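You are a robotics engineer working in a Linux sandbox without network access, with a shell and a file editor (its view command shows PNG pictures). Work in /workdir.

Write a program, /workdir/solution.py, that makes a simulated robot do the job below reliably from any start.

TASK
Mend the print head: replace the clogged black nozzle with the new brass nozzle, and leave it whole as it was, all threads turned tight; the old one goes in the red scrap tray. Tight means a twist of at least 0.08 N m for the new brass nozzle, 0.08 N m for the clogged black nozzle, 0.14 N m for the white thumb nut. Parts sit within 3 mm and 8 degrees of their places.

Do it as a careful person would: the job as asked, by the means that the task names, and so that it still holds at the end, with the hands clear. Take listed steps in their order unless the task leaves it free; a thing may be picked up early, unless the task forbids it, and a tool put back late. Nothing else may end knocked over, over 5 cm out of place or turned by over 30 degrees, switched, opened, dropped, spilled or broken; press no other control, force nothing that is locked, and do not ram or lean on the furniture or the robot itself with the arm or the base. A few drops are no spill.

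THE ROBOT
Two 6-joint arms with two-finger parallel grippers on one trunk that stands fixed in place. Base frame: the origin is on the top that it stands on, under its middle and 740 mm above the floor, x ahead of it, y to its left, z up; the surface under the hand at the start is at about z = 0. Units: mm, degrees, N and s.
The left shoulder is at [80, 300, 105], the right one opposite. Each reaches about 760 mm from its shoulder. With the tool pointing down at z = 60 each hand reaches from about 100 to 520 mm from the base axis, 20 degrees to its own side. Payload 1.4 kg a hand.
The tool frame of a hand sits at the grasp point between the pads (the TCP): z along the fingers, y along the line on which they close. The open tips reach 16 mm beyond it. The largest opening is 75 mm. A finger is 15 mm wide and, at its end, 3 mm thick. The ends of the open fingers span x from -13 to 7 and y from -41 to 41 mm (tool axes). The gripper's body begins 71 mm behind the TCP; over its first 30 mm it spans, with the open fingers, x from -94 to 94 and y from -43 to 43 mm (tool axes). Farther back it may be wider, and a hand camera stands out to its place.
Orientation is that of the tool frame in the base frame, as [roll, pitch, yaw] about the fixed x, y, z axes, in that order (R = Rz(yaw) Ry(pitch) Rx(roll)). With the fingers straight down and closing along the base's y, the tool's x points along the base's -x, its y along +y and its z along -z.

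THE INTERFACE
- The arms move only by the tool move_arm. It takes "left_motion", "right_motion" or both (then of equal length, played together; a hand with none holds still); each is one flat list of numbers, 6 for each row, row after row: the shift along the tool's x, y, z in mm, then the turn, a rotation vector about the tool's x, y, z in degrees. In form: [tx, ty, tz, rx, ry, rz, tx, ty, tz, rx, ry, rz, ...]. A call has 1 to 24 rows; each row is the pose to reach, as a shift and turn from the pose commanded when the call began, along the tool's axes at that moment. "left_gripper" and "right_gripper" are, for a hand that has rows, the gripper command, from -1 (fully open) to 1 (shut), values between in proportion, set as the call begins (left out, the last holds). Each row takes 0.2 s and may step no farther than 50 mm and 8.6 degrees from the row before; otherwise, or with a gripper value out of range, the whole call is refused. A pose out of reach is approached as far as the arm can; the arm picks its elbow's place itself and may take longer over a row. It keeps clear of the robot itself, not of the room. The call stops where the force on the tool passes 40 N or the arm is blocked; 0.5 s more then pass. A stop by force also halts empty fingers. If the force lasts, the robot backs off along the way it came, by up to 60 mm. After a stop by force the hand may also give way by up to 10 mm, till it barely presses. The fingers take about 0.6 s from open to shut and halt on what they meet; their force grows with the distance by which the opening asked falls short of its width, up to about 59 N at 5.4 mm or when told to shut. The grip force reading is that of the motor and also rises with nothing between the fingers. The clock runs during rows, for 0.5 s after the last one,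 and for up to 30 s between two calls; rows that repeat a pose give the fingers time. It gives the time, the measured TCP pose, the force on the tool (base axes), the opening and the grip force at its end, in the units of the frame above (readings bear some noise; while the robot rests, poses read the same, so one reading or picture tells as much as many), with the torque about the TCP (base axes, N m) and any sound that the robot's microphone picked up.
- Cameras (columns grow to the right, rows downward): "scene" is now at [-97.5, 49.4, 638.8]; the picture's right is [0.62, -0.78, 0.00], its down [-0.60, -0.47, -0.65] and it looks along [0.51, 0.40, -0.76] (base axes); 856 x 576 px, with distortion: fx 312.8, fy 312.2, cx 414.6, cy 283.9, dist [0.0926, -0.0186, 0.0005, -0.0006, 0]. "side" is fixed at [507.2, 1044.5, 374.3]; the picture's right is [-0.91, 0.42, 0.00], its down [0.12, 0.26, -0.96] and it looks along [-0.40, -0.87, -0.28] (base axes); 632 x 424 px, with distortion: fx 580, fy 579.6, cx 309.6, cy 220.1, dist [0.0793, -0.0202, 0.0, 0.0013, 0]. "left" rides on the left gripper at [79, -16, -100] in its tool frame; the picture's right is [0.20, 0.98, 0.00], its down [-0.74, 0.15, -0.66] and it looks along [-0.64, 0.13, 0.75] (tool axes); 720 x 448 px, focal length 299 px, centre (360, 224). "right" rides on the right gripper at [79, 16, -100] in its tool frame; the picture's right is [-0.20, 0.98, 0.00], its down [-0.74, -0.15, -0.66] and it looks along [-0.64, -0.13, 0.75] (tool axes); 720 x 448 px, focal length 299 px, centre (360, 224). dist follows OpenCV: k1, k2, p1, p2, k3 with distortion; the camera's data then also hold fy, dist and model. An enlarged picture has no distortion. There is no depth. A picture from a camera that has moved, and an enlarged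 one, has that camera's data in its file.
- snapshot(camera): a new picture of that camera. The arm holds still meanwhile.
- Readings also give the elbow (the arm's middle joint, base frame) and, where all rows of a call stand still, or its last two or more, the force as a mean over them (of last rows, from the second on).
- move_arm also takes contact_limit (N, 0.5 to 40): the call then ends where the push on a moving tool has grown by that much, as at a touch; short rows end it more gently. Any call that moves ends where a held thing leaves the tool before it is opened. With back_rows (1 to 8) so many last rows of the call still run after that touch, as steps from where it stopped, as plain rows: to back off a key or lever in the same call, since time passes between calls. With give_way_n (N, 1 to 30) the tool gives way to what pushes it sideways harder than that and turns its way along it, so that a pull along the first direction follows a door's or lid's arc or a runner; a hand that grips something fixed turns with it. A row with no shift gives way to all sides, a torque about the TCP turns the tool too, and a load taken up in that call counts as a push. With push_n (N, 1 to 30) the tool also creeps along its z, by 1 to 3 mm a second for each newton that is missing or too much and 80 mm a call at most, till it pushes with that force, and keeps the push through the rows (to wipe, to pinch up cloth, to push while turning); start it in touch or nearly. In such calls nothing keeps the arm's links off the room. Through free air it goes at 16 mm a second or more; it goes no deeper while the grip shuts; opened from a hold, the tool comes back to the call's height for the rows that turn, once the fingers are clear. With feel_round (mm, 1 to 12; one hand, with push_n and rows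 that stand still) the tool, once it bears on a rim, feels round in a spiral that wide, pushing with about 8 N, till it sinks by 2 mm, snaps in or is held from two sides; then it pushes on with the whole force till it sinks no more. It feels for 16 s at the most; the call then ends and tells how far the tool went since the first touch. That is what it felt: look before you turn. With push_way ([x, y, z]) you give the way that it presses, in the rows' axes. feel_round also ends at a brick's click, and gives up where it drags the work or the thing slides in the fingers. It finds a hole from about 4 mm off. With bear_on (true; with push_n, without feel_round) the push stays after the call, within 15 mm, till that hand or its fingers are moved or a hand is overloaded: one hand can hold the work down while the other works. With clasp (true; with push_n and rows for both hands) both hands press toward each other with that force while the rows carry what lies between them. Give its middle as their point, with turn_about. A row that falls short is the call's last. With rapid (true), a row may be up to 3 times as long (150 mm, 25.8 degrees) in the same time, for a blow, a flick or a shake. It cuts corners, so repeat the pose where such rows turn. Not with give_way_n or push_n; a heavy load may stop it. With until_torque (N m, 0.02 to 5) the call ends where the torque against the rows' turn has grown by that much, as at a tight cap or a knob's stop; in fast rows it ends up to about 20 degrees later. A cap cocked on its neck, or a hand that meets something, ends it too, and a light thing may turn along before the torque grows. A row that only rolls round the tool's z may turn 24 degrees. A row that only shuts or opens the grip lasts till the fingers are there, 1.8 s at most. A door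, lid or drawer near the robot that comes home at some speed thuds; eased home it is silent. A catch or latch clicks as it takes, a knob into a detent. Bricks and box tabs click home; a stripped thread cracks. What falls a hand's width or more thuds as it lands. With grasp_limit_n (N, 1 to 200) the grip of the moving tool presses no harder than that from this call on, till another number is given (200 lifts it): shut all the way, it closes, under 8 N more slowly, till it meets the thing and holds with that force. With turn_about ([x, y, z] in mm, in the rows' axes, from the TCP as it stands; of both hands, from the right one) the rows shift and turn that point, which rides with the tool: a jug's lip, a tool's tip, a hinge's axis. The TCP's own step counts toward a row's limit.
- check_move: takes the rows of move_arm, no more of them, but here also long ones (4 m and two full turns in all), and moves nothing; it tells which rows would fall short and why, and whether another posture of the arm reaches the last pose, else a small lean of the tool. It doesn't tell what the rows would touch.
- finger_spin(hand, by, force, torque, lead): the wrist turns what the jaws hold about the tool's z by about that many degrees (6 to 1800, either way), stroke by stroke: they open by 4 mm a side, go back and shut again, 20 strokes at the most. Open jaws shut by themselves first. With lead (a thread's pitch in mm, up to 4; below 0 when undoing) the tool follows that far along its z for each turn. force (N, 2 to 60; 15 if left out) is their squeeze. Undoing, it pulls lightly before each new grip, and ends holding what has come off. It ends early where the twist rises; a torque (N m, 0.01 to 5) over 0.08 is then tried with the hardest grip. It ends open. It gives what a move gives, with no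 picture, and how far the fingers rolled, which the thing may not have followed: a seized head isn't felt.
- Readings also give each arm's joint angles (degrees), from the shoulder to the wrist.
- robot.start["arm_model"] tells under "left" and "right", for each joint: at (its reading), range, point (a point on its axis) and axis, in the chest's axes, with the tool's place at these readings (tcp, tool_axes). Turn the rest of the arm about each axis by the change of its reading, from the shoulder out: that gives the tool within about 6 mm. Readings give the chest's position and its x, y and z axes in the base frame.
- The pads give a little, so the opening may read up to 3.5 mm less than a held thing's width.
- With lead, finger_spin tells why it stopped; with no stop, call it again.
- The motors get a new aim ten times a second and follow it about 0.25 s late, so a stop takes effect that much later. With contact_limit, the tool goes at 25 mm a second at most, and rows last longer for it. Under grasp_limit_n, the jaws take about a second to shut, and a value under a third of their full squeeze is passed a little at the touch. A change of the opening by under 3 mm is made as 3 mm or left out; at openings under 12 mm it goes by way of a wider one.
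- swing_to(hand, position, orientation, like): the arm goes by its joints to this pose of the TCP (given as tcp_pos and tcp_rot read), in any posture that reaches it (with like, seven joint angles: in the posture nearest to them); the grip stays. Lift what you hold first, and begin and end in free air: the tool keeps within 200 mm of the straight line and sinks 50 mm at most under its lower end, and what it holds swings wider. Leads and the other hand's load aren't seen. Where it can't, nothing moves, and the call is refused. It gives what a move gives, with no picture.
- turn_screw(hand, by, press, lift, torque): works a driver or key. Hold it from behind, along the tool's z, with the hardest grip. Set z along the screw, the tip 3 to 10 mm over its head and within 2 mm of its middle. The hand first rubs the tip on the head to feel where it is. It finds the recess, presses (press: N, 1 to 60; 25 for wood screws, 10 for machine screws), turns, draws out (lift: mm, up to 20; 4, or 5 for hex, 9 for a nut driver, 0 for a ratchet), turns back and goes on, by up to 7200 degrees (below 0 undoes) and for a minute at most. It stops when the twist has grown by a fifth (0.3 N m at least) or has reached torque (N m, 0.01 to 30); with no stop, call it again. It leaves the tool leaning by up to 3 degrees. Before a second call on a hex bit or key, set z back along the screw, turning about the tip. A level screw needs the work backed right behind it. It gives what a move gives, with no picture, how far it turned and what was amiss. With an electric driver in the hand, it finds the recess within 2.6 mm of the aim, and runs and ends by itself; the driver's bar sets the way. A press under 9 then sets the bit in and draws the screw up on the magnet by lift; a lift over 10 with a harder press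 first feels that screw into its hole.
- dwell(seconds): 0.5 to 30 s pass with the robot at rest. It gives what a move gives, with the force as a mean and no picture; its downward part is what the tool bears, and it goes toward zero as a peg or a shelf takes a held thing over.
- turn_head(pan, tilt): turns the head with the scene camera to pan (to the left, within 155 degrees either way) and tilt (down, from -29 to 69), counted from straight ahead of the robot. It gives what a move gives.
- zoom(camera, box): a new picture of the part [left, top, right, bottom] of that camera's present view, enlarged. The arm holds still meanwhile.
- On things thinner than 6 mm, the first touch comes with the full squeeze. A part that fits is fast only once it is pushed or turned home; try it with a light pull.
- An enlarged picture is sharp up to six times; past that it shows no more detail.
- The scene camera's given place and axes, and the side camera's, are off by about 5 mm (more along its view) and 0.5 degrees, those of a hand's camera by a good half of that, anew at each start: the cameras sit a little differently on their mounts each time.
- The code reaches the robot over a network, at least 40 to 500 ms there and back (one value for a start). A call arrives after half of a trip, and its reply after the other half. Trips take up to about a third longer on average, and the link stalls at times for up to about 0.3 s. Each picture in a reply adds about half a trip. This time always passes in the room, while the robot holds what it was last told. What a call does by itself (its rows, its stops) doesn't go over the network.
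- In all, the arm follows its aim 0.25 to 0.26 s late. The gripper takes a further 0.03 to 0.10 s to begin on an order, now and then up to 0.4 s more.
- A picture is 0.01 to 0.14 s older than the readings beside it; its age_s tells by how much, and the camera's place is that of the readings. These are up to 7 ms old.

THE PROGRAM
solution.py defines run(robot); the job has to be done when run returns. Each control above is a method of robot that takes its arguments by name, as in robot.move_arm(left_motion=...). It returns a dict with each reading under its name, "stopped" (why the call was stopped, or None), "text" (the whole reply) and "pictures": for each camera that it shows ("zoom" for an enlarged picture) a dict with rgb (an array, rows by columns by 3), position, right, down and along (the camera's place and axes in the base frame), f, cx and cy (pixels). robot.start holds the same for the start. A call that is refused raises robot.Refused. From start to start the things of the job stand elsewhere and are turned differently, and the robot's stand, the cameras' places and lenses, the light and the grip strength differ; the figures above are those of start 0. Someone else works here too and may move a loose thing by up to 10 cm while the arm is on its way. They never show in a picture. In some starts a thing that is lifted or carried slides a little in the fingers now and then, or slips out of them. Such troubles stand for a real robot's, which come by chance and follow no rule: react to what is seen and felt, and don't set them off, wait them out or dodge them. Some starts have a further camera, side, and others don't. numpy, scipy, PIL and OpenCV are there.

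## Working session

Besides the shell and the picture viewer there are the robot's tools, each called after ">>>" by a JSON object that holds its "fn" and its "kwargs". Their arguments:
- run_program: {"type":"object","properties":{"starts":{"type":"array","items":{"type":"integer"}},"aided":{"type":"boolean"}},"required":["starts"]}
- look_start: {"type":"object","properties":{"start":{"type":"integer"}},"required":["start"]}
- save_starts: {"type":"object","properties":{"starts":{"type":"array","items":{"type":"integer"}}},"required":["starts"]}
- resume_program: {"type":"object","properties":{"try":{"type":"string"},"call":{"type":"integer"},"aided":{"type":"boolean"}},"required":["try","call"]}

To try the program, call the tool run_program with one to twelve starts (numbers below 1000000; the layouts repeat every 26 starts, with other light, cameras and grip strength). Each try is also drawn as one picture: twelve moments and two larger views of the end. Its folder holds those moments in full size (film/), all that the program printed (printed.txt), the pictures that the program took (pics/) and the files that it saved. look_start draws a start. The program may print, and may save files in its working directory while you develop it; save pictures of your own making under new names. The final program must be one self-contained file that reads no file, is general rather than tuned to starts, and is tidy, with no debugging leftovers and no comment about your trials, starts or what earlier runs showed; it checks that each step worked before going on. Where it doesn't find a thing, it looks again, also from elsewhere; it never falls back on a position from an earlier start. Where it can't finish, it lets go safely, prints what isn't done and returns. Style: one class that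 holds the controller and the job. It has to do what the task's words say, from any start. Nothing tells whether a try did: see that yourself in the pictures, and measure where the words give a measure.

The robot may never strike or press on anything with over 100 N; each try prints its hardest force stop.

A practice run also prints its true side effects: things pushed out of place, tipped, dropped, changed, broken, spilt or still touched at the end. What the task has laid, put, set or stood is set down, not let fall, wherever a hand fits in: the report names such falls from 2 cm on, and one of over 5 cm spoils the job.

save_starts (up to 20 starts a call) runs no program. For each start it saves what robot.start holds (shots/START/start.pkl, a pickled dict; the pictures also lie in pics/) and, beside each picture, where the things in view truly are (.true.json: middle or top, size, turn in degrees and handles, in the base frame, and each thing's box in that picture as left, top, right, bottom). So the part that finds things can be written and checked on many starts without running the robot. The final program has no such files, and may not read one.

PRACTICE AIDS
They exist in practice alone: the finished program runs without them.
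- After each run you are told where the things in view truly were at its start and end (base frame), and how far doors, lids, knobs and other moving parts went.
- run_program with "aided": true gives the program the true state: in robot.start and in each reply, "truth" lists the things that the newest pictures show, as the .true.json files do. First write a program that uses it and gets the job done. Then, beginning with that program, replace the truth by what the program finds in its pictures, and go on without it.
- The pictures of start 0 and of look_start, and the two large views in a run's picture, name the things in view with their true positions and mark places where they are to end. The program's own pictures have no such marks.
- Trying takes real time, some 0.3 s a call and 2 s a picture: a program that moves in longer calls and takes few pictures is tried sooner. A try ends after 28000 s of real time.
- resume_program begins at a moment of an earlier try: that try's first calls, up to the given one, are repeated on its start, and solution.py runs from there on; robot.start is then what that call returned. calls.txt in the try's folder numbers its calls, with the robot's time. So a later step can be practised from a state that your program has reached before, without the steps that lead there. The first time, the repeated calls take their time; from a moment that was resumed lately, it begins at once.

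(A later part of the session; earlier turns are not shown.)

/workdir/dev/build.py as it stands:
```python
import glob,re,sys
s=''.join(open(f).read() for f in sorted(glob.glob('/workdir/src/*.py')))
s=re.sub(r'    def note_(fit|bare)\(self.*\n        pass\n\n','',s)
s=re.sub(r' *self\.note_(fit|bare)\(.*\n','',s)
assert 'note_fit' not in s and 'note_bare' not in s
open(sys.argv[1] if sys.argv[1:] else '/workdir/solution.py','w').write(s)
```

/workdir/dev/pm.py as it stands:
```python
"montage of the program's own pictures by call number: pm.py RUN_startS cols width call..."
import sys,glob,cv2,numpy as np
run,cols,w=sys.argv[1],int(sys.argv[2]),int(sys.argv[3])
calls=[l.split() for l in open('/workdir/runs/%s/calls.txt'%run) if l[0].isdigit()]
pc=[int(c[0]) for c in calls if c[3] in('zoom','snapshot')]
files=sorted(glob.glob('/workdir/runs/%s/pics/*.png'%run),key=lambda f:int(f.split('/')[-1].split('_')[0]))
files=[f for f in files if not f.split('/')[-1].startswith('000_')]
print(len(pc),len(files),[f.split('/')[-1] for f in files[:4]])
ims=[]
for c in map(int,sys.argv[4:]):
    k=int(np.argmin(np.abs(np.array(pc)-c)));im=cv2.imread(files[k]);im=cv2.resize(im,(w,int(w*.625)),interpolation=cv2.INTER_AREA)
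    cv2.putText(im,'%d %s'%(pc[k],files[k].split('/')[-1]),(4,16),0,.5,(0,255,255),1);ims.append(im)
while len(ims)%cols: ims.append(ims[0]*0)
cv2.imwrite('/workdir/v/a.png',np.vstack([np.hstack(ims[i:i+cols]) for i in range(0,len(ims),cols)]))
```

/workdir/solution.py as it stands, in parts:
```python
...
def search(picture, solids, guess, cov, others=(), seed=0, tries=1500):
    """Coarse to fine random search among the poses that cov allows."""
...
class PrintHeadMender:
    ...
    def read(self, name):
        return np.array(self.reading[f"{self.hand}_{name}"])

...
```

>>> {"fn": "run_program", "kwargs": {"starts": [4108,4110,4112,4115,4117,4120,4121,4124,4126,4127,4128,4132]}}

```text
start 4108: the program ran to its end; ended at 1101 s after 538 calls; force stops 0; side effects: none; picture: runs/067_start4108/film.png
truly, at the start (base frame, mm): fan duct middle [146.0, 175.0, 90.0], turned -135.0 degrees; new brass nozzle middle [185.0, 87.0, 9.0], turned 135.0 degrees; heater sock middle [158.0, 187.0, 80.0], turned -135.0 degrees; white thumb nut middle [128.0, 158.0, 105.0], turned -135.0 degrees; clogged black nozzle middle [158.0, 187.0, 86.0], turned -135.0 degrees; red scrap tray inside top [322.0, 431.0, 4.0], turned -124.0 degrees; red scrap tray middle [322.0, 431.0, 14.0], turned -124.0 degrees; print head leaflet middle [356.0, 17.0, 133.0], turned -126.0 degrees
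truly, at the end (base frame, mm): fan duct middle [145.0, 176.0, 90.0], turned -133.0 degrees; new brass nozzle middle [158.0, 187.0, 86.0], turned 91.0 degrees; heater sock middle [158.0, 187.0, 80.0], turned 167.0 degrees; white thumb nut middle [128.0, 158.0, 105.0], turned 105.0 degrees; clogged black nozzle middle [324.0, 431.0, 13.0], turned -122.0 degrees; red scrap tray inside top [324.0, 429.0, 4.0], turned -124.0 degrees; red scrap tray middle [324.0, 429.0, 14.0], turned -124.0 degrees; print head leaflet middle [356.0, 17.0, 133.0], turned -126.0 degrees; nozzle stand middle [-7.0, 114.0, 9.0], turned -159.0 degrees
The print head is mended and the old nozzle lies in the tray.

start 4110: the program ran to its end; ended at 927 s after 547 calls; force stops 0; side effects: none; picture: runs/067_start4110/film.png
truly, at the start (base frame, mm): fan duct middle [320.0, -349.0, 90.0], turned -45.0 degrees; new brass nozzle middle [246.0, -391.0, 9.0], turned 38.0 degrees; heater sock middle [308.0, -337.0, 80.0], turned -45.0 degrees; white thumb nut middle [337.0, -367.0, 105.0], turned -45.0 degrees; clogged black nozzle middle [308.0, -337.0, 86.0], turned -45.0 degrees; red scrap tray inside top [122.0, -96.0, 4.0], turned -71.0 degrees; mug middle [180.0, 363.0, 48.0], turned 155.0 degrees; print head leaflet middle [484.0, -114.0, 133.0], turned -38.0 degrees; nozzle stand middle [481.0, -443.0, 9.0], turned -14.0 degrees; red scrap tray middle [122.0, -96.0, 14.0], turned -71.0 degrees
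truly, at the end (base frame, mm): fan duct middle [320.0, -350.0, 90.0], turned -45.0 degrees; new brass nozzle middle [308.0, -337.0, 86.0], turned 112.0 degrees; heater sock middle [308.0, -337.0, 80.0], turned -174.0 degrees; white thumb nut middle [337.0, -367.0, 104.0], turned -81.0 degrees; clogged black nozzle middle [131.0, -91.0, 13.0], turned 49.0 degrees; red scrap tray inside top [118.0, -91.0, 4.0], turned -71.0 degrees; mug middle [180.0, 363.0, 48.0], turned 155.0 degrees; print head leaflet middle [484.0, -114.0, 133.0], turned -38.0 degrees; red scrap tray middle [118.0, -91.0, 14.0], turned -71.0 degrees; nozzle stand middle [481.0, -443.0, 9.0], turned -14.0 degrees
The print head is mended and the old nozzle lies in the tray.

start 4112: the program ran to its end; ended at 895 s after 531 calls; force stops 0; side effects: none; picture: runs/067_start4112/film.png
truly, at the start (base frame, mm): fan duct middle [129.0, 77.0, 90.0], turned -90.0 degrees; new brass nozzle middle [90.0, -44.0, 9.0], turned 47.0 degrees; heater sock middle [129.0, 94.0, 80.0], turned -90.0 degrees; white thumb nut middle [129.0, 52.0, 105.0], turned -90.0 degrees; clogged black nozzle middle [129.0, 94.0, 86.0], turned -90.0 degrees; red scrap tray inside top [222.0, 408.0, 4.0], turned -58.0 degrees; red scrap tray middle [222.0, 408.0, 14.0], turned -58.0 degrees; brass brush middle [544.0, -470.0, 9.0], turned -78.0 degrees; print head leaflet middle [429.0, 39.0, 133.0], turned -83.0 degrees; nozzle stand middle [178.0, -138.0, 9.0], turned -91.0 degrees
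truly, at the end (base frame, mm): fan duct middle [128.0, 77.0, 90.0], turned -90.0 degrees; new brass nozzle middle [129.0, 94.0, 86.0], turned 52.0 degrees; heater sock middle [129.0, 94.0, 80.0], turned -91.0 degrees; white thumb nut middle [129.0, 52.0, 105.0], turned -62.0 degrees; clogged black nozzle middle [224.0, 397.0, 14.0], turned -24.0 degrees; red scrap tray inside top [222.0, 412.0, 4.0], turned -58.0 degrees; nozzle stand middle [178.0, -138.0, 9.0], turned -91.0 degrees; brass brush middle [544.0, -470.0, 9.0], turned -78.0 degrees; print head leaflet middle [429.0, 39.0, 133.0], turned -83.0 degrees; red scrap tray middle [222.0, 412.0, 14.0], turned -58.0 degrees
Try 1 with the fan duct: the fan duct slipped out of the fingers.
The print head is mended and the old nozzle lies in the tray.

start 4115: the program ran to its end; ended at 1118 s after 699 calls; force stops 0; side effects: none; picture: runs/067_start4115/film.png
truly, at the start (base frame, mm): fan duct middle [75.0, 105.0, 90.0], turned -135.0 degrees; new brass nozzle middle [66.0, 144.0, 17.0], turned -153.0 degrees; heater sock middle [87.0, 117.0, 80.0], turned -135.0 degrees; white thumb nut middle [57.0, 87.0, 105.0], turned -135.0 degrees; clogged black nozzle middle [87.0, 117.0, 86.0], turned -135.0 degrees; red scrap tray inside top [299.0, 262.0, 4.0], turned -117.0 degrees; red scrap tray middle [299.0, 262.0, 14.0], turned -117.0 degrees; print head leaflet middle [320.0, -15.0, 133.0], turned -126.0 degrees; mug middle [788.0, 245.0, 48.0], turned 65.0 degrees
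truly, at the end (base frame, mm): fan duct middle [75.0, 105.0, 90.0], turned -135.0 degrees; new brass nozzle middle [87.0, 117.0, 86.0], turned 56.0 degrees; heater sock middle [87.0, 117.0, 80.0], turned -84.0 degrees; white thumb nut middle [57.0, 87.0, 105.0], turned -178.0 degrees; clogged black nozzle middle [304.0, 262.0, 13.0], turned -161.0 degrees; red scrap tray inside top [300.0, 259.0, 4.0], turned -117.0 degrees; red scrap tray middle [300.0, 259.0, 14.0], turned -117.0 degrees; print head leaflet middle [320.0, -15.0, 133.0], turned -126.0 degrees
Try 1 with the fan duct: something lies where the fan duct is to be set down.
Try 1 with the new nozzle: the new nozzle is no longer as it was.
The print head is mended and the old nozzle lies in the tray.

start 4117: the program ran to its end; ended at 970 s after 561 calls; force stops 0; side effects: none; picture: runs/067_start4117/film.png
truly, at the start (base frame, mm): fan duct middle [146.0, 175.0, 90.0], turned -135.0 degrees; new brass nozzle middle [82.0, 67.0, 9.0], turned -118.0 degrees; heater sock middle [158.0, 187.0, 80.0], turned -135.0 degrees; white thumb nut middle [128.0, 158.0, 105.0], turned -135.0 degrees; clogged black nozzle middle [158.0, 187.0, 86.0], turned -135.0 degrees; red scrap tray inside top [313.0, 300.0, 4.0], turned -147.0 degrees; red scrap tray middle [313.0, 300.0, 14.0], turned -147.0 degrees; print head leaflet middle [351.0, 41.0, 133.0], turned -139.0 degrees; brass brush middle [52.0, -505.0, 9.0], turned -123.0 degrees; nozzle stand middle [30.0, 96.0, 9.0], turned -130.0 degrees
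truly, at the end (base frame, mm): fan duct middle [145.0, 176.0, 90.0], turned -133.0 degrees; new brass nozzle middle [158.0, 187.0, 86.0], turned 74.0 degrees; heater sock middle [158.0, 187.0, 80.0], turned 174.0 degrees; white thumb nut middle [128.0, 158.0, 104.0], turned 53.0 degrees; clogged black nozzle middle [320.0, 300.0, 13.0], turned -149.0 degrees; red scrap tray inside top [315.0, 297.0, 4.0], turned -147.0 degrees; red scrap tray middle [315.0, 297.0, 14.0], turned -147.0 degrees; print head leaflet middle [351.0, 41.0, 133.0], turned -139.0 degrees; brass brush middle [52.0, -505.0, 9.0], turned -123.0 degrees; nozzle stand middle [30.0, 96.0, 9.0], turned -130.0 degrees
The print head is mended and the old nozzle lies in the tray.

start 4120: the program ran to its end; ended at 963 s after 543 calls; force stops 0; side effects: none; picture: runs/067_start4120/film.png
truly, at the start (base frame, mm): fan duct middle [287.0, 317.0, 90.0], turned -135.0 degrees; new brass nozzle middle [301.0, 251.0, 10.0], turned -21.0 degrees; heater sock middle [299.0, 329.0, 80.0], turned -135.0 degrees; white thumb nut middle [269.0, 299.0, 105.0], turned -135.0 degrees; clogged black nozzle middle [299.0, 329.0, 86.0], turned -135.0 degrees; red scrap tray inside top [397.0, 547.0, 4.0], turned -136.0 degrees; print head leaflet middle [467.0, 117.0, 133.0], turned -128.0 degrees; brass brush middle [194.0, -363.0, 9.0], turned -123.0 degrees; nozzle stand middle [221.0, 151.0, 9.0], turned -102.0 degrees; red scrap tray middle [397.0, 547.0, 14.0], turned -136.0 degrees
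truly, at the end (base frame, mm): fan duct middle [287.0, 316.0, 90.0], turned -135.0 degrees; new brass nozzle middle [299.0, 329.0, 86.0], turned 110.0 degrees; heater sock middle [299.0, 329.0, 80.0], turned 115.0 degrees; white thumb nut middle [269.0, 299.0, 105.0], turned 46.0 degrees; clogged black nozzle middle [395.0, 552.0, 13.0], turned 89.0 degrees; red scrap tray inside top [401.0, 548.0, 4.0], turned -136.0 degrees; nozzle stand middle [221.0, 151.0, 9.0], turned -102.0 degrees; brass brush middle [194.0, -363.0, 9.0], turned -123.0 degrees; print head leaflet middle [467.0, 117.0, 133.0], turned -128.0 degrees
The print head is mended and the old nozzle lies in the tray.

start 4121: the program ran to its end; ended at 945 s after 564 calls; force stops 0; side effects: none; picture: runs/067_start4121/film.png
truly, at the start (base frame, mm): fan duct middle [146.0, 175.0, 90.0], turned -135.0 degrees; new brass nozzle middle [9.0, 181.0, 9.0], turned -107.0 degrees; heater sock middle [158.0, 187.0, 80.0], turned -135.0 degrees; white thumb nut middle [128.0, 158.0, 105.0], turned -135.0 degrees; clogged black nozzle middle [158.0, 187.0, 86.0], turned -135.0 degrees; red scrap tray inside top [337.0, 445.0, 4.0], turned -103.0 degrees; red scrap tray middle [337.0, 445.0, 14.0], turned -103.0 degrees; print head leaflet middle [365.0, 56.0, 133.0], turned -150.0 degrees; brass brush middle [52.0, -505.0, 9.0], turned -123.0 degrees; nozzle stand middle [66.0, 77.0, 9.0], turned -130.0 degrees
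truly, at the end (base frame, mm): fan duct middle [145.0, 176.0, 90.0], turned -133.0 degrees; new brass nozzle middle [158.0, 187.0, 86.0], turned 60.0 degrees; heater sock middle [158.0, 187.0, 80.0], turned 127.0 degrees; white thumb nut middle [128.0, 158.0, 104.0], turned 116.0 degrees; clogged black nozzle middle [338.0, 445.0, 13.0], turned -119.0 degrees; red scrap tray inside top [339.0, 444.0, 4.0], turned -103.0 degrees; print head leaflet middle [365.0, 56.0, 133.0], turned -150.0 degrees; red scrap tray middle [339.0, 444.0, 14.0], turned -103.0 degrees; nozzle stand middle [66.0, 77.0, 9.0], turned -130.0 degrees; brass brush middle [52.0, -505.0, 9.0], turned -123.0 degrees
The print head is mended and the old nozzle lies in the tray.

start 4124: the program ran to its end; ended at 1076 s after 557 calls; force stops 0; side effects: none; picture: runs/067_start4124/film.png
truly, at the start (base frame, mm): fan duct middle [287.0, 317.0, 90.0], turned -135.0 degrees; new brass nozzle middle [131.0, 157.0, 9.0], turned -157.0 degrees; heater sock middle [299.0, 329.0, 80.0], turned -135.0 degrees; white thumb nut middle [269.0, 299.0, 105.0], turned -135.0 degrees; red scrap tray inside top [475.0, 547.0, 4.0], turned -105.0 degrees; print head leaflet middle [525.0, 193.0, 133.0], turned -127.0 degrees; brass brush middle [194.0, -363.0, 9.0], turned -123.0 degrees; nozzle stand middle [221.0, 200.0, 9.0], turned -170.0 degrees; red scrap tray middle [475.0, 547.0, 14.0], turned -105.0 degrees
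truly, at the end (base frame, mm): fan duct middle [288.0, 317.0, 90.0], turned -135.0 degrees; new brass nozzle middle [299.0, 329.0, 86.0], turned 106.0 degrees; heater sock middle [299.0, 329.0, 80.0], turned -74.0 degrees; white thumb nut middle [269.0, 299.0, 105.0], turned 122.0 degrees; clogged black nozzle middle [474.0, 552.0, 14.0], turned 29.0 degrees; red scrap tray inside top [480.0, 548.0, 4.0], turned -105.0 degrees; brass brush middle [194.0, -363.0, 9.0], turned -123.0 degrees; red scrap tray middle [480.0, 548.0, 14.0], turned -105.0 degrees; nozzle stand middle [221.0, 200.0, 9.0], turned -170.0 degrees; print head leaflet middle [525.0, 193.0, 133.0], turned -127.0 degrees
Try 1 with the new nozzle: the new nozzle slipped out of the fingers.
The print head is mended and the old nozzle lies in the tray.

start 4126: the program ran to its end; ended at 957 s after 550 calls; force stops 0; side effects: none; picture: runs/067_start4126/film.png
truly, at the start (base frame, mm): fan duct middle [146.0, 175.0, 90.0], turned -135.0 degrees; new brass nozzle middle [194.0, 173.0, 17.0], turned 84.0 degrees; heater sock middle [158.0, 187.0, 80.0], turned -135.0 degrees; white thumb nut middle [128.0, 158.0, 105.0], turned -135.0 degrees; clogged black nozzle middle [158.0, 187.0, 86.0], turned -135.0 degrees; red scrap tray inside top [300.0, 306.0, 4.0], turned -97.0 degrees; red scrap tray middle [300.0, 306.0, 14.0], turned -97.0 degrees; print head leaflet middle [384.0, 20.0, 133.0], turned -152.0 degrees; nozzle stand middle [100.0, 40.0, 9.0], turned -145.0 degrees
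truly, at the end (base frame, mm): fan duct middle [146.0, 175.0, 90.0], turned -135.0 degrees; new brass nozzle middle [158.0, 187.0, 86.0], turned 65.0 degrees; heater sock middle [158.0, 187.0, 80.0], turned -176.0 degrees; white thumb nut middle [128.0, 158.0, 105.0], turned 103.0 degrees; clogged black nozzle middle [308.0, 309.0, 13.0], turned -142.0 degrees; red scrap tray inside top [302.0, 305.0, 4.0], turned -97.0 degrees; red scrap tray middle [302.0, 305.0, 14.0], turned -97.0 degrees; print head leaflet middle [384.0, 20.0, 133.0], turned -152.0 degrees; nozzle stand middle [100.0, 40.0, 9.0], turned -145.0 degrees
Try 1 with the new nozzle: the new nozzle is no longer as it was.
Try 2 with the new nozzle: the new nozzle is no longer as it was.
The print head is mended and the old nozzle lies in the tray.

start 4127: the program ran to its end; ended at 1155 s after 554 calls; force stops 0; side effects: none; picture: runs/067_start4127/film.png
truly, at the start (base frame, mm): fan duct middle [178.0, -208.0, 90.0], turned -45.0 degrees; new brass nozzle middle [252.0, -421.0, 9.0], turned -33.0 degrees; heater sock middle [166.0, -196.0, 80.0], turned -45.0 degrees; white thumb nut middle [196.0, -226.0, 105.0], turned -45.0 degrees; clogged black nozzle middle [166.0, -196.0, 86.0], turned -45.0 degrees; red scrap tray inside top [102.0, 115.0, 4.0], turned -83.0 degrees; nozzle stand middle [303.0, -349.0, 9.0], turned -62.0 degrees; print head leaflet middle [364.0, -135.0, 133.0], turned -46.0 degrees; red scrap tray middle [102.0, 115.0, 14.0], turned -83.0 degrees; mug middle [38.0, 505.0, 48.0], turned 155.0 degrees
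truly, at the end (base frame, mm): fan duct middle [178.0, -209.0, 90.0], turned -45.0 degrees; new brass nozzle middle [166.0, -196.0, 86.0], turned 125.0 degrees; heater sock middle [166.0, -196.0, 80.0], turned 175.0 degrees; white thumb nut middle [196.0, -226.0, 105.0], turned 118.0 degrees; clogged black nozzle middle [109.0, 117.0, 13.0], turned 5.0 degrees; red scrap tray inside top [102.0, 118.0, 4.0], turned -83.0 degrees; nozzle stand middle [303.0, -349.0, 9.0], turned -62.0 degrees; red scrap tray middle [102.0, 118.0, 14.0], turned -83.0 degrees; print head leaflet middle [364.0, -135.0, 133.0], turned -46.0 degrees; mug middle [38.0, 505.0, 48.0], turned 155.0 degrees
Try 1 with the thumb nut: the thumb nut is no longer as it was.
The print head is mended and the old nozzle lies in the tray.

start 4128: the program ran to its end; ended at 1191 s after 557 calls; force stops 0; side effects: none; picture: runs/067_start4128/film.png
truly, at the start (base frame, mm): fan duct middle [284.0, -314.0, 90.0], turned -45.0 degrees; new brass nozzle middle [310.0, -257.0, 9.0], turned 138.0 degrees; heater sock middle [272.0, -302.0, 80.0], turned -45.0 degrees; white thumb nut middle [302.0, -332.0, 105.0], turned -45.0 degrees; clogged black nozzle middle [272.0, -302.0, 86.0], turned -45.0 degrees; red scrap tray inside top [167.0, -146.0, 4.0], turned -18.0 degrees; nozzle stand middle [394.0, -364.0, 9.0], turned -47.0 degrees; mug middle [144.0, 399.0, 48.0], turned 155.0 degrees; red scrap tray middle [167.0, -146.0, 14.0], turned -18.0 degrees; print head leaflet middle [513.0, -157.0, 133.0], turned -51.0 degrees
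truly, at the end (base frame, mm): fan duct middle [284.0, -314.0, 90.0], turned -45.0 degrees; new brass nozzle middle [272.0, -302.0, 86.0], turned -123.0 degrees; heater sock middle [272.0, -302.0, 80.0], turned -42.0 degrees; white thumb nut middle [302.0, -332.0, 104.0], turned -131.0 degrees; clogged black nozzle middle [168.0, -146.0, 13.0], turned -94.0 degrees; red scrap tray inside top [172.0, -146.0, 4.0], turned -18.0 degrees; nozzle stand middle [394.0, -364.0, 9.0], turned -47.0 degrees; mug middle [144.0, 399.0, 48.0], turned 155.0 degrees; red scrap tray middle [172.0, -146.0, 14.0], turned -18.0 degrees; print head leaflet middle [513.0, -157.0, 133.0], turned -51.0 degrees
The print head is mended and the old nozzle lies in the tray.

start 4132: the program ran to its end; ended at 969 s after 569 calls; force stops 0; side effects: none; picture: runs/067_start4132/film.png
truly, at the start (base frame, mm): fan duct middle [420.0, 249.0, 90.0], turned 45.0 degrees; new brass nozzle middle [452.0, 409.0, 9.0], turned -117.0 degrees; heater sock middle [408.0, 237.0, 80.0], turned 45.0 degrees; white thumb nut middle [438.0, 267.0, 105.0], turned 44.0 degrees; clogged black nozzle middle [408.0, 237.0, 86.0], turned 45.0 degrees; red scrap tray inside top [191.0, 38.0, 4.0], turned 28.0 degrees; nozzle stand middle [543.0, 358.0, 9.0], turned 9.0 degrees; print head leaflet middle [333.0, 492.0, 133.0], turned 46.0 degrees; red scrap tray middle [191.0, 38.0, 14.0], turned 28.0 degrees
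truly, at the end (base frame, mm): fan duct middle [420.0, 248.0, 90.0], turned 45.0 degrees; new brass nozzle middle [408.0, 237.0, 86.0], turned -173.0 degrees; heater sock middle [408.0, 237.0, 80.0], turned -67.0 degrees; white thumb nut middle [438.0, 267.0, 105.0], turned -53.0 degrees; clogged black nozzle middle [205.0, 74.0, 14.0], turned 119.0 degrees; red scrap tray inside top [190.0, 35.0, 4.0], turned 28.0 degrees; red scrap tray middle [190.0, 35.0, 14.0], turned 28.0 degrees; print head leaflet middle [333.0, 492.0, 133.0], turned 46.0 degrees; nozzle stand middle [543.0, 358.0, 9.0], turned 9.0 degrees
The print head is mended and the old nozzle lies in the tray.
```

```bash
cd /workdir && cp dev/final_067.py solution.py; dev/tw2 067; python3 - <<'E'
import glob,re
for f in sorted(glob.glob('runs/067*/log.txt')):
    L=open(f).read().split('\n')
    for i,l in enumerate(L):
        if l.startswith('>> tighten new'):
            c=[x for x in L[i-9:i] if x.startswith('#')][-4:]
            g=lambda x:re.search(r'p \[(.*?)\].*F \[(.*?)\]',x).groups()
            print(f[14:18],*['%s z%s F%s%s|'%('open' if 'gripper' in x else '',g(x)[0].split()[2],g(x)[1].split()[2],' STOP' if 'stopped' in x else '') for x in c],L[i-1][-22:])
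E
```

```text
4108 | noz 7 7 6 9 28@35 23@35 | nut 6 4 5 4 7 10 9 9 13 30 39@36
4110 | noz 5 8 6 7 22@34 27@35 | nut 8 6 3 5 3 5 11 7 4 23 41@35 38
4112 | noz 0 3 6 2 20 23 | nut -1 7 3 7 8 5 7 10 7 40@35 28
4115 | noz 5 5 4 8 24 30@34 | nut 6 7 5 7 7 6 11 11 6 5 7 6 5 5 7 6 7 6 2 43@34 40
4117 | noz 3 3 8 10 25@36 25@35 | nut 6 7 7 3 6 4 8 8 10 37 37
4120 | noz 6 5 9 11 25 26 | nut 6 2 7 10 7 4 9 7 9 33 31
4121 | noz 5 4 8 7 21 23 | nut 9 5 9 8 6 9 6 4 5 28 28
4124 | noz 5 10 6 6 27 20 | nut 4 8 5 10 6 4 8 8 5 35 29
4126 | noz 5 8 5 3 24 28 | nut 5 6 6 9 8 9 8 8 28 32
4127 | noz 7 2 10 4@36 13@35 29@50 28@49 | nut 4 9 8 9 8 7 6 4 31 26
4128 | noz 8 4 1 5 24 23 | nut 9 6 7 10 6 4 6 7 4 23 34@34 30
4132 | noz 9 8 5 6 15 22@35 25@36 | nut 9 4 6 9 9 8 9 9 7 19 33 29 33
4108  z94.1 F2.5|  z93.2 F7.6| open z93.6 F0.7|  z110.4 F-2.| 58 at [ 0.1  0.1 89.1]
4110  z94.5 F8.6|  z94.4 F11.5| open z89.4 F0.5|  z111.7 F-2.9| 79 at [ 0.1 -0.1 88.5]
4112  z90.8 F1.6|  z90.5 F6.5| open z88.3 F-0.4|  z113. F-2.6| 31 at [ 0.2 -0.1 88.3]
4115  z94.7 F-0.9 STOP|  z94.2 F7.3| open z94.6 F0.4|  z115.9 F-2.9| 23 at [ 0.1 -0.1 88. ]
4117  z93.5 F8.|  z93.5 F-0.7 STOP| open z93.5 F2.4|  z115.6 F-3.7| 29 at [ 0.   0.1 89.6]
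4120  z93.4 F3.9|  z93. F8.6| open z90.4 F-1.1|  z114.9 F-2.9| 44 at [ 0.   0.  89.3]
4121  z94.6 F8.4|  z94.3 F-2.8 STOP| open z94.5 F-1.9|  z118.1 F-3.| 39 at [ 0.1  0.  89.4]
4124  z93.7 F5.8|  z93.1 F9.3| open z88.6 F3.2|  z111.4 F-3.3| 84 at [ 0.   0.1 88.8]
4126  z95.3 F-2.8 STOP|  z94.7 F3.7| open z94.9 F-0.4|  z115.3 F-3.5| 81 at [-0.  -0.1 88.8]
4127  z96.9 F0.1 STOP|  z96.2 F6.7| open z94.2 F2.7|  z115.6 F-2.9| 50 at [ 0.  -0.1 89.7]
4128  z94.7 F1.8|  z94. F6.2| open z94.4 F-0.5|  z115.8 F-3.3| 12 at [-0.   0.3 87.7]
4132  z93.4 F3.5|  z92.8 F4.| open z88.5 F1.5|  z110.2 F-3.9| 36 at [ 0.3 -0.  89.3]
```

```bash
cd /workdir; for s in 4115 4126 4124 4112; do echo == $s; grep '^>> \|^!!' runs/067_start$s/log.txt | grep -B2 '^!!' | cut -c1-90 | tr '\n' ';'; echo; done; cmp solution.py dev/final_067.py && python3 dev/build.py /tmp/b.py && cmp /tmp/b.py solution.py && echo same
```

```text
== 4115
>> park;>> set_down;!! remove Mishap('something lies where the fan duct is to be set down');--;>> fetch new nozzle;>> pick_up new nozzle;!! install Mishap('the new nozzle is no longer as it was');
== 4126
>> fetch new nozzle;>> pick_up new nozzle;!! install Mishap('the new nozzle is no longer as it was');--;>> fetch new nozzle;>> pick_up new nozzle;!! install Mishap('the new nozzle is no longer as it was');
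== 4124
>> fetch new nozzle;>> pick_up new nozzle;!! install Mishap('the new nozzle slipped out of the fingers');
== 4112
>> fetch fan duct;>> pick_up fan duct;!! install Mishap('the fan duct slipped out of the fingers');
same
```

>>> {"fn": "run_program", "kwargs": {"starts": [5019,5021,5023,5024,5026,5028,5029,5032,5033,5036,5039,5043]}}

```text
start 5019: the program ran to its end; ended at 1026 s after 549 calls; force stops 0; side effects: none; picture: runs/068_start5019/film.png
truly, at the start (base frame, mm): fan duct middle [287.0, 317.0, 90.0], turned -135.0 degrees; new brass nozzle middle [132.0, 200.0, 9.0], turned -22.0 degrees; heater sock middle [299.0, 329.0, 80.0], turned -135.0 degrees; white thumb nut middle [269.0, 299.0, 105.0], turned -135.0 degrees; red scrap tray inside top [433.0, 566.0, 4.0], turned -145.0 degrees; print head leaflet middle [527.0, 148.0, 133.0], turned -132.0 degrees; brass brush middle [194.0, -363.0, 9.0], turned -123.0 degrees; red scrap tray middle [433.0, 566.0, 14.0], turned -145.0 degrees; nozzle stand middle [156.0, 114.0, 9.0], turned -128.0 degrees
truly, at the end (base frame, mm): fan duct middle [287.0, 316.0, 90.0], turned -135.0 degrees; new brass nozzle middle [299.0, 329.0, 86.0], turned 148.0 degrees; heater sock middle [299.0, 329.0, 80.0], turned 133.0 degrees; white thumb nut middle [269.0, 299.0, 105.0], turned 114.0 degrees; clogged black nozzle middle [436.0, 566.0, 13.0], turned 125.0 degrees; red scrap tray inside top [434.0, 567.0, 4.0], turned -145.0 degrees; nozzle stand middle [156.0, 114.0, 9.0], turned -128.0 degrees; brass brush middle [194.0, -363.0, 9.0], turned -123.0 degrees; print head leaflet middle [527.0, 148.0, 133.0], turned -132.0 degrees
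The print head is mended and the old nozzle lies in the tray.

start 5021: the program ran to its end; ended at 978 s after 506 calls; force stops 0; side effects: none; picture: runs/068_start5021/film.png
truly, at the start (base frame, mm): fan duct middle [146.0, 175.0, 90.0], turned -135.0 degrees; new brass nozzle middle [10.0, 171.0, 9.0], turned 138.0 degrees; heater sock middle [158.0, 187.0, 80.0], turned -135.0 degrees; white thumb nut middle [128.0, 158.0, 105.0], turned -135.0 degrees; clogged black nozzle middle [158.0, 187.0, 86.0], turned -135.0 degrees; red scrap tray inside top [252.0, 334.0, 4.0], turned -154.0 degrees; red scrap tray middle [252.0, 334.0, 14.0], turned -154.0 degrees; print head leaflet middle [408.0, 21.0, 133.0], turned -117.0 degrees; brass brush middle [52.0, -505.0, 9.0], turned -123.0 degrees; nozzle stand middle [86.0, 64.0, 9.0], turned -146.0 degrees
truly, at the end (base frame, mm): fan duct middle [145.0, 176.0, 90.0], turned -133.0 degrees; new brass nozzle middle [158.0, 187.0, 86.0], turned 96.0 degrees; heater sock middle [158.0, 187.0, 80.0], turned 173.0 degrees; white thumb nut middle [128.0, 158.0, 104.0], turned -125.0 degrees; clogged black nozzle middle [254.0, 345.0, 14.0], turned -155.0 degrees; red scrap tray inside top [254.0, 333.0, 4.0], turned -154.0 degrees; red scrap tray middle [254.0, 333.0, 14.0], turned -154.0 degrees; print head leaflet middle [408.0, 21.0, 133.0], turned -117.0 degrees; nozzle stand middle [86.0, 64.0, 9.0], turned -146.0 degrees; brass brush middle [52.0, -505.0, 9.0], turned -123.0 degrees
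Try 1 with the fan duct: the fan duct slipped out of the fingers.
The print head is mended and the old nozzle lies in the tray.

start 5023: the program ran to its end; ended at 1010 s after 559 calls; force stops 0; side effects: none; picture: runs/068_start5023/film.png
truly, at the start (base frame, mm): fan duct middle [320.0, -349.0, 90.0], turned -45.0 degrees; new brass nozzle middle [255.0, -415.0, 9.0], turned 68.0 degrees; heater sock middle [308.0, -337.0, 80.0], turned -45.0 degrees; white thumb nut middle [337.0, -367.0, 105.0], turned -45.0 degrees; clogged black nozzle middle [308.0, -337.0, 86.0], turned -45.0 degrees; red scrap tray inside top [61.0, -116.0, 4.0], turned -50.0 degrees; print head leaflet middle [553.0, -216.0, 133.0], turned -49.0 degrees; mug middle [180.0, 363.0, 48.0], turned 155.0 degrees; nozzle stand middle [365.0, -559.0, 9.0], turned -13.0 degrees; red scrap tray middle [61.0, -116.0, 14.0], turned -50.0 degrees
truly, at the end (base frame, mm): fan duct middle [319.0, -349.0, 90.0], turned -45.0 degrees; new brass nozzle middle [308.0, -337.0, 86.0], turned 164.0 degrees; heater sock middle [308.0, -337.0, 80.0], turned -84.0 degrees; white thumb nut middle [337.0, -367.0, 105.0], turned 114.0 degrees; clogged black nozzle middle [63.0, -106.0, 13.0], turned -54.0 degrees; red scrap tray inside top [66.0, -111.0, 4.0], turned -50.0 degrees; mug middle [180.0, 363.0, 48.0], turned 155.0 degrees; print head leaflet middle [553.0, -216.0, 133.0], turned -49.0 degrees; red scrap tray middle [66.0, -111.0, 14.0], turned -50.0 degrees; nozzle stand middle [365.0, -559.0, 9.0], turned -13.0 degrees
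The print head is mended and the old nozzle lies in the tray.

start 5024: the program ran to its end; ended at 946 s after 529 calls; force stops 0; side effects: none; picture: runs/068_start5024/film.png
truly, at the start (base frame, mm): fan duct middle [320.0, -349.0, 90.0], turned -45.0 degrees; new brass nozzle middle [505.0, -447.0, 9.0], turned 91.0 degrees; heater sock middle [308.0, -337.0, 80.0], turned -45.0 degrees; white thumb nut middle [337.0, -367.0, 105.0], turned -45.0 degrees; clogged black nozzle middle [308.0, -337.0, 86.0], turned -45.0 degrees; red scrap tray inside top [113.0, -99.0, 4.0], turned -44.0 degrees; print head leaflet middle [469.0, -140.0, 133.0], turned -32.0 degrees; mug middle [180.0, 363.0, 48.0], turned 155.0 degrees; nozzle stand middle [412.0, -571.0, 9.0], turned -25.0 degrees; red scrap tray middle [113.0, -99.0, 14.0], turned -44.0 degrees
truly, at the end (base frame, mm): fan duct middle [319.0, -350.0, 90.0], turned -45.0 degrees; new brass nozzle middle [308.0, -337.0, 86.0], turned -136.0 degrees; heater sock middle [308.0, -337.0, 80.0], turned 47.0 degrees; white thumb nut middle [337.0, -367.0, 105.0], turned -152.0 degrees; clogged black nozzle middle [116.0, -99.0, 13.0], turned 47.0 degrees; red scrap tray inside top [110.0, -94.0, 4.0], turned -44.0 degrees; mug middle [180.0, 363.0, 48.0], turned 155.0 degrees; red scrap tray middle [110.0, -94.0, 14.0], turned -44.0 degrees; print head leaflet middle [469.0, -140.0, 133.0], turned -32.0 degrees; nozzle stand middle [412.0, -571.0, 9.0], turned -25.0 degrees
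The print head is mended and the old nozzle lies in the tray.

start 5026: the program ran to its end; ended at 992 s after 555 calls; force stops 0; side effects: none; picture: runs/068_start5026/film.png
truly, at the start (base frame, mm): fan duct middle [320.0, -349.0, 90.0], turned -45.0 degrees; new brass nozzle middle [489.0, -458.0, 9.0], turned -27.0 degrees; heater sock middle [308.0, -337.0, 80.0], turned -45.0 degrees; white thumb nut middle [337.0, -367.0, 105.0], turned -45.0 degrees; clogged black nozzle middle [308.0, -337.0, 86.0], turned -45.0 degrees; red scrap tray inside top [140.0, -173.0, 4.0], turned -43.0 degrees; print head leaflet middle [510.0, -196.0, 133.0], turned -51.0 degrees; mug middle [180.0, 363.0, 48.0], turned 155.0 degrees; nozzle stand middle [412.0, -530.0, 9.0], turned -55.0 degrees; red scrap tray middle [140.0, -173.0, 14.0], turned -43.0 degrees
truly, at the end (base frame, mm): fan duct middle [319.0, -350.0, 90.0], turned -44.0 degrees; new brass nozzle middle [308.0, -337.0, 86.0], turned 117.0 degrees; heater sock middle [308.0, -337.0, 80.0], turned -49.0 degrees; white thumb nut middle [337.0, -367.0, 105.0], turned -150.0 degrees; clogged black nozzle middle [152.0, -171.0, 13.0], turned 33.0 degrees; red scrap tray inside top [138.0, -169.0, 4.0], turned -42.0 degrees; nozzle stand middle [412.0, -530.0, 9.0], turned -55.0 degrees; mug middle [180.0, 363.0, 48.0], turned 155.0 degrees; print head leaflet middle [510.0, -196.0, 133.0], turned -51.0 degrees; red scrap tray middle [138.0, -169.0, 14.0], turned -42.0 degrees
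The print head is mended and the old nozzle lies in the tray.

start 5028: the program ran to its end; ended at 986 s after 499 calls; force stops 0; side effects: none; picture: runs/068_start5028/film.png
truly, at the start (base frame, mm): fan duct middle [146.0, 175.0, 90.0], turned -135.0 degrees; new brass nozzle middle [112.0, -72.0, 9.0], turned 37.0 degrees; heater sock middle [158.0, 187.0, 80.0], turned -135.0 degrees; white thumb nut middle [128.0, 158.0, 105.0], turned -135.0 degrees; clogged black nozzle middle [158.0, 187.0, 86.0], turned -135.0 degrees; red scrap tray inside top [273.0, 174.0, 4.0], turned -141.0 degrees; red scrap tray middle [273.0, 174.0, 14.0], turned -141.0 degrees; print head leaflet middle [340.0, -56.0, 133.0], turned -134.0 degrees
truly, at the end (base frame, mm): fan duct middle [145.0, 176.0, 90.0], turned -133.0 degrees; new brass nozzle middle [158.0, 187.0, 86.0], turned 79.0 degrees; heater sock middle [158.0, 187.0, 80.0], turned 163.0 degrees; white thumb nut middle [128.0, 158.0, 105.0], turned 61.0 degrees; clogged black nozzle middle [272.0, 186.0, 14.0], turned -170.0 degrees; red scrap tray inside top [274.0, 170.0, 4.0], turned -141.0 degrees; red scrap tray middle [274.0, 170.0, 14.0], turned -141.0 degrees; print head leaflet middle [340.0, -56.0, 133.0], turned -134.0 degrees
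The print head is mended and the old nozzle lies in the tray.

start 5029: the program ran to its end; ended at 1214 s after 601 calls; force stops 0; side effects: none; picture: runs/068_start5029/film.png
truly, at the start (base frame, mm): fan duct middle [129.0, 77.0, 90.0], turned -90.0 degrees; new brass nozzle middle [197.0, -28.0, 9.0], turned -146.0 degrees; heater sock middle [129.0, 94.0, 80.0], turned -90.0 degrees; white thumb nut middle [129.0, 52.0, 105.0], turned -90.0 degrees; clogged black nozzle middle [129.0, 94.0, 86.0], turned -90.0 degrees; red scrap tray inside top [233.0, 399.0, 4.0], turned -121.0 degrees; red scrap tray middle [233.0, 399.0, 14.0], turned -121.0 degrees; print head leaflet middle [411.0, 62.0, 133.0], turned -105.0 degrees; brass brush middle [544.0, -470.0, 9.0], turned -78.0 degrees; nozzle stand middle [55.0, -147.0, 9.0], turned -79.0 degrees; mug middle [534.0, 680.0, 48.0], turned 110.0 degrees
truly, at the end (base frame, mm): fan duct middle [129.0, 77.0, 90.0], turned -90.0 degrees; new brass nozzle middle [129.0, 94.0, 86.0], turned 35.0 degrees; heater sock middle [129.0, 94.0, 80.0], turned -80.0 degrees; white thumb nut middle [129.0, 52.0, 105.0], turned 118.0 degrees; clogged black nozzle middle [239.0, 405.0, 13.0], turned -121.0 degrees; red scrap tray inside top [236.0, 398.0, 4.0], turned -121.0 degrees; print head leaflet middle [411.0, 62.0, 133.0], turned -105.0 degrees; red scrap tray middle [236.0, 398.0, 14.0], turned -121.0 degrees; brass brush middle [544.0, -470.0, 9.0], turned -78.0 degrees; nozzle stand middle [55.0, -147.0, 9.0], turned -79.0 degrees
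Try 1 with the new nozzle: the new nozzle is no longer as it was.
The print head is mended and the old nozzle lies in the tray.

start 5032: the program ran to its end; ended at 958 s after 571 calls; force stops 0; side effects: none; picture: runs/068_start5032/film.png
truly, at the start (base frame, mm): fan duct middle [287.0, 317.0, 90.0], turned -135.0 degrees; new brass nozzle middle [344.0, 443.0, 9.0], turned 170.0 degrees; heater sock middle [299.0, 329.0, 80.0], turned -135.0 degrees; white thumb nut middle [269.0, 299.0, 105.0], turned -135.0 degrees; clogged black nozzle middle [299.0, 329.0, 86.0], turned -135.0 degrees; red scrap tray inside top [468.0, 479.0, 4.0], turned -165.0 degrees; print head leaflet middle [478.0, 166.0, 133.0], turned -130.0 degrees; brass brush middle [194.0, -363.0, 9.0], turned -123.0 degrees; red scrap tray middle [468.0, 479.0, 14.0], turned -165.0 degrees; nozzle stand middle [150.0, 230.0, 9.0], turned -132.0 degrees
truly, at the end (base frame, mm): fan duct middle [286.0, 318.0, 90.0], turned -133.0 degrees; new brass nozzle middle [299.0, 329.0, 86.0], turned 135.0 degrees; heater sock middle [299.0, 329.0, 80.0], turned 153.0 degrees; white thumb nut middle [269.0, 299.0, 105.0], turned -110.0 degrees; clogged black nozzle middle [470.0, 468.0, 14.0], turned 115.0 degrees; red scrap tray inside top [469.0, 480.0, 4.0], turned -165.0 degrees; nozzle stand middle [150.0, 230.0, 9.0], turned -132.0 degrees; brass brush middle [194.0, -363.0, 9.0], turned -123.0 degrees; print head leaflet middle [478.0, 166.0, 133.0], turned -130.0 degrees; red scrap tray middle [469.0, 480.0, 14.0], turned -165.0 degrees
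Try 1 with the heater sock: the heater sock does not go on.
The print head is mended and the old nozzle lies in the tray.

start 5033: the program ran to its end; ended at 1234 s after 562 calls; force stops 0; side effects: none; picture: runs/068_start5033/film.png
truly, at the start (base frame, mm): fan duct middle [287.0, 317.0, 90.0], turned -135.0 degrees; new brass nozzle middle [380.0, 271.0, 9.0], turned -79.0 degrees; heater sock middle [299.0, 329.0, 80.0], turned -135.0 degrees; white thumb nut middle [269.0, 299.0, 105.0], turned -135.0 degrees; red scrap tray inside top [492.0, 474.0, 4.0], turned -155.0 degrees; print head leaflet middle [545.0, 162.0, 133.0], turned -133.0 degrees; brass brush middle [194.0, -363.0, 9.0], turned -123.0 degrees; red scrap tray middle [492.0, 474.0, 14.0], turned -155.0 degrees; nozzle stand middle [131.0, 178.0, 9.0], turned -165.0 degrees
truly, at the end (base frame, mm): fan duct middle [287.0, 317.0, 90.0], turned -133.0 degrees; new brass nozzle middle [299.0, 329.0, 86.0], turned 135.0 degrees; heater sock middle [299.0, 329.0, 80.0], turned 164.0 degrees; white thumb nut middle [269.0, 299.0, 105.0], turned -151.0 degrees; clogged black nozzle middle [494.0, 477.0, 13.0], turned 54.0 degrees; red scrap tray inside top [493.0, 473.0, 4.0], turned -155.0 degrees; nozzle stand middle [131.0, 178.0, 9.0], turned -165.0 degrees; brass brush middle [194.0, -363.0, 9.0], turned -123.0 degrees; print head leaflet middle [545.0, 162.0, 133.0], turned -133.0 degrees; red scrap tray middle [493.0, 473.0, 14.0], turned -155.0 degrees
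Try 1 with the old nozzle: the tray has been moved.
The print head is mended and the old nozzle lies in the tray.

start 5036: the program ran to its end; ended at 1148 s after 585 calls; force stops 0; side effects: none; picture: runs/068_start5036/film.png
truly, at the start (base frame, mm): fan duct middle [146.0, 175.0, 90.0], turned -135.0 degrees; new brass nozzle middle [194.0, 173.0, 17.0], turned 84.0 degrees; heater sock middle [158.0, 187.0, 80.0], turned -135.0 degrees; white thumb nut middle [128.0, 158.0, 105.0], turned -135.0 degrees; clogged black nozzle middle [158.0, 187.0, 86.0], turned -135.0 degrees; red scrap tray inside top [300.0, 306.0, 4.0], turned -97.0 degrees; red scrap tray middle [300.0, 306.0, 14.0], turned -97.0 degrees; print head leaflet middle [384.0, 20.0, 133.0], turned -152.0 degrees; nozzle stand middle [100.0, 40.0, 9.0], turned -145.0 degrees
truly, at the end (base frame, mm): fan duct middle [146.0, 175.0, 90.0], turned -135.0 degrees; new brass nozzle middle [158.0, 187.0, 86.0], turned 20.0 degrees; heater sock middle [158.0, 187.0, 80.0], turned -174.0 degrees; white thumb nut middle [128.0, 158.0, 105.0], turned -70.0 degrees; clogged black nozzle middle [306.0, 305.0, 13.0], turned -144.0 degrees; red scrap tray inside top [304.0, 303.0, 4.0], turned -97.0 degrees; red scrap tray middle [304.0, 303.0, 14.0], turned -97.0 degrees; print head leaflet middle [384.0, 20.0, 133.0], turned -152.0 degrees; nozzle stand middle [100.0, 40.0, 9.0], turned -145.0 degrees
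Try 1 with the thumb nut: the thumb nut slipped out of the fingers.
The print head is mended and the old nozzle lies in the tray.

start 5039: the program ran to its end; ended at 932 s after 509 calls; force stops 0; side effects: none; picture: runs/068_start5039/film.png
truly, at the start (base frame, mm): fan duct middle [320.0, -349.0, 90.0], turned -45.0 degrees; new brass nozzle middle [443.0, -331.0, 9.0], turned 149.0 degrees; heater sock middle [308.0, -337.0, 80.0], turned -45.0 degrees; white thumb nut middle [337.0, -367.0, 105.0], turned -45.0 degrees; clogged black nozzle middle [308.0, -337.0, 86.0], turned -45.0 degrees; red scrap tray inside top [299.0, -223.0, 4.0], turned -29.0 degrees; red scrap tray middle [299.0, -223.0, 14.0], turned -29.0 degrees; mug middle [180.0, 363.0, 48.0], turned 155.0 degrees; print head leaflet middle [545.0, -173.0, 133.0], turned -35.0 degrees; nozzle stand middle [274.0, -487.0, 9.0], turned -69.0 degrees
truly, at the end (base frame, mm): fan duct middle [319.0, -350.0, 90.0], turned -45.0 degrees; new brass nozzle middle [308.0, -337.0, 86.0], turned 97.0 degrees; heater sock middle [308.0, -337.0, 80.0], turned 55.0 degrees; white thumb nut middle [337.0, -367.0, 104.0], turned 133.0 degrees; clogged black nozzle middle [298.0, -222.0, 13.0], turned -136.0 degrees; red scrap tray inside top [303.0, -225.0, 4.0], turned -29.0 degrees; mug middle [180.0, 363.0, 48.0], turned 155.0 degrees; red scrap tray middle [303.0, -225.0, 14.0], turned -29.0 degrees; print head leaflet middle [545.0, -173.0, 133.0], turned -35.0 degrees; nozzle stand middle [274.0, -487.0, 9.0], turned -69.0 degrees
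The print head is mended and the old nozzle lies in the tray.

start 5043: the program ran to its end; ended at 974 s after 582 calls; force stops 0; side effects: none; picture: runs/068_start5043/film.png
truly, at the start (base frame, mm): fan duct middle [320.0, -349.0, 90.0], turned -45.0 degrees; new brass nozzle middle [355.0, -576.0, 9.0], turned 33.0 degrees; heater sock middle [308.0, -337.0, 80.0], turned -45.0 degrees; white thumb nut middle [337.0, -367.0, 105.0], turned -45.0 degrees; clogged black nozzle middle [308.0, -337.0, 86.0], turned -45.0 degrees; red scrap tray inside top [128.0, -101.0, 4.0], turned -8.0 degrees; print head leaflet middle [452.0, -207.0, 133.0], turned -40.0 degrees; mug middle [180.0, 363.0, 48.0], turned 155.0 degrees; nozzle stand middle [321.0, -463.0, 9.0], turned -19.0 degrees; red scrap tray middle [128.0, -101.0, 14.0], turned -8.0 degrees
truly, at the end (base frame, mm): fan duct middle [320.0, -350.0, 90.0], turned -44.0 degrees; new brass nozzle middle [308.0, -337.0, 86.0], turned -121.0 degrees; heater sock middle [308.0, -337.0, 80.0], turned -32.0 degrees; white thumb nut middle [337.0, -367.0, 105.0], turned -68.0 degrees; clogged black nozzle middle [135.0, -102.0, 13.0], turned 35.0 degrees; red scrap tray inside top [127.0, -97.0, 4.0], turned -8.0 degrees; mug middle [180.0, 363.0, 48.0], turned 155.0 degrees; red scrap tray middle [127.0, -97.0, 14.0], turned -8.0 degrees; print head leaflet middle [452.0, -207.0, 133.0], turned -40.0 degrees; nozzle stand middle [321.0, -463.0, 9.0], turned -19.0 degrees
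The print head is mended and the old nozzle lies in the tray.
```

```bash
cd /workdir; cmp solution.py dev/final_067.py && cmp solution.py runs/068_start5043/solution.py && echo final; python3 - <<'E'
import glob,cv2,numpy as np
ims=[]
for d in sorted(glob.glob('runs/068_*')):
    f=sorted(glob.glob(d+'/pics/*_zoom.png'),key=lambda f:int(f.split('/')[-1].split('_')[0]))[-1]
    a=cv2.resize(cv2.imread(f),(260,162),interpolation=cv2.INTER_AREA)
    b=cv2.resize(cv2.imread(sorted(glob.glob(d+'/film/*'))[-1]),(260,162),interpolation=cv2.INTER_AREA)
    cv2.putText(a,d[-4:],(4,16),0,.5,(0,255,255),1);ims.append(np.hstack([a,b]))
cv2.imwrite('v/a.png',np.vstack([np.hstack(ims[i:i+3]) for i in range(0,12,3)]))
E
grep -n snapshot runs/068_start5029/calls.txt | cut -d: -f2 | tr '\n' ';'
```

```text
final
1 0.2 s snapshot;3 3.2 s snapshot;13 23.9 s snapshot;15 29.3 s snapshot;16 29.9 s snapshot;18 34.0 s snapshot;20 36.9 s snapshot;21 37.4 s snapshot;25 50.6 s snapshot;238 462.0 s snapshot;245 495.5 s snapshot;278 574.0 s snapshot;282 589.4 s snapshot;
```

View /workdir/v/a.png

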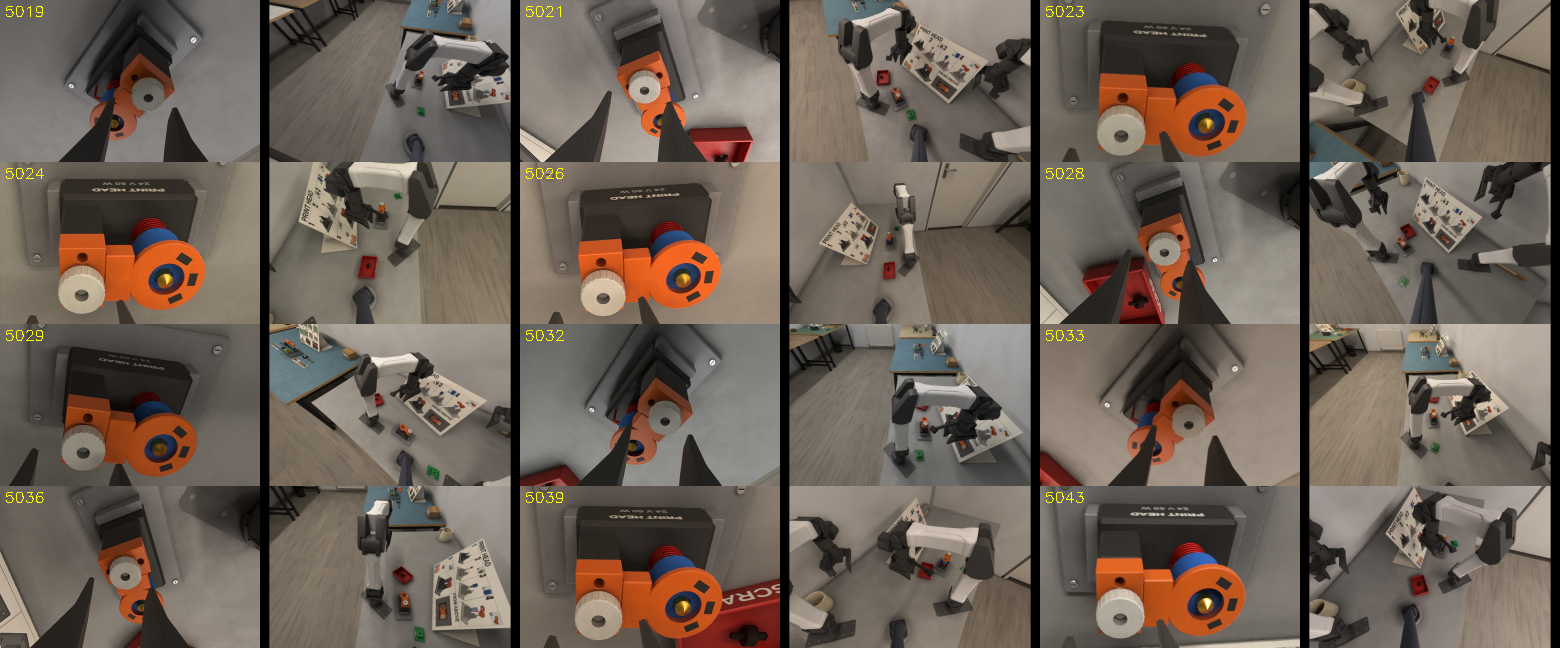

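```bash
cd /workdir && python3 dev/pm.py 068_start5029 4 380 243 246 256 260 270 276 279 283 >/dev/null; sed -n '238,284p' runs/068_start5029/calls.txt | awk '{printf "%s:%s ",$1,substr($4,1,1)}'
```

```text
238:s 239:z 240:z 241:z 242:z 243:z 244:m 245:s 246:z 247:m 248:m 249:m 250:z 251:m 252:z 253:m 254:z 255:m 256:z 257:m 258:m 259:z 260:m 261:m 262:z 263:z 264:m 265:m 266:m 267:m 268:m 269:m 270:m 271:z 272:m 273:m 274:m 275:z 276:m 277:m 278:s 279:z 280:z 281:m 282:s 283:z 284:m 
```

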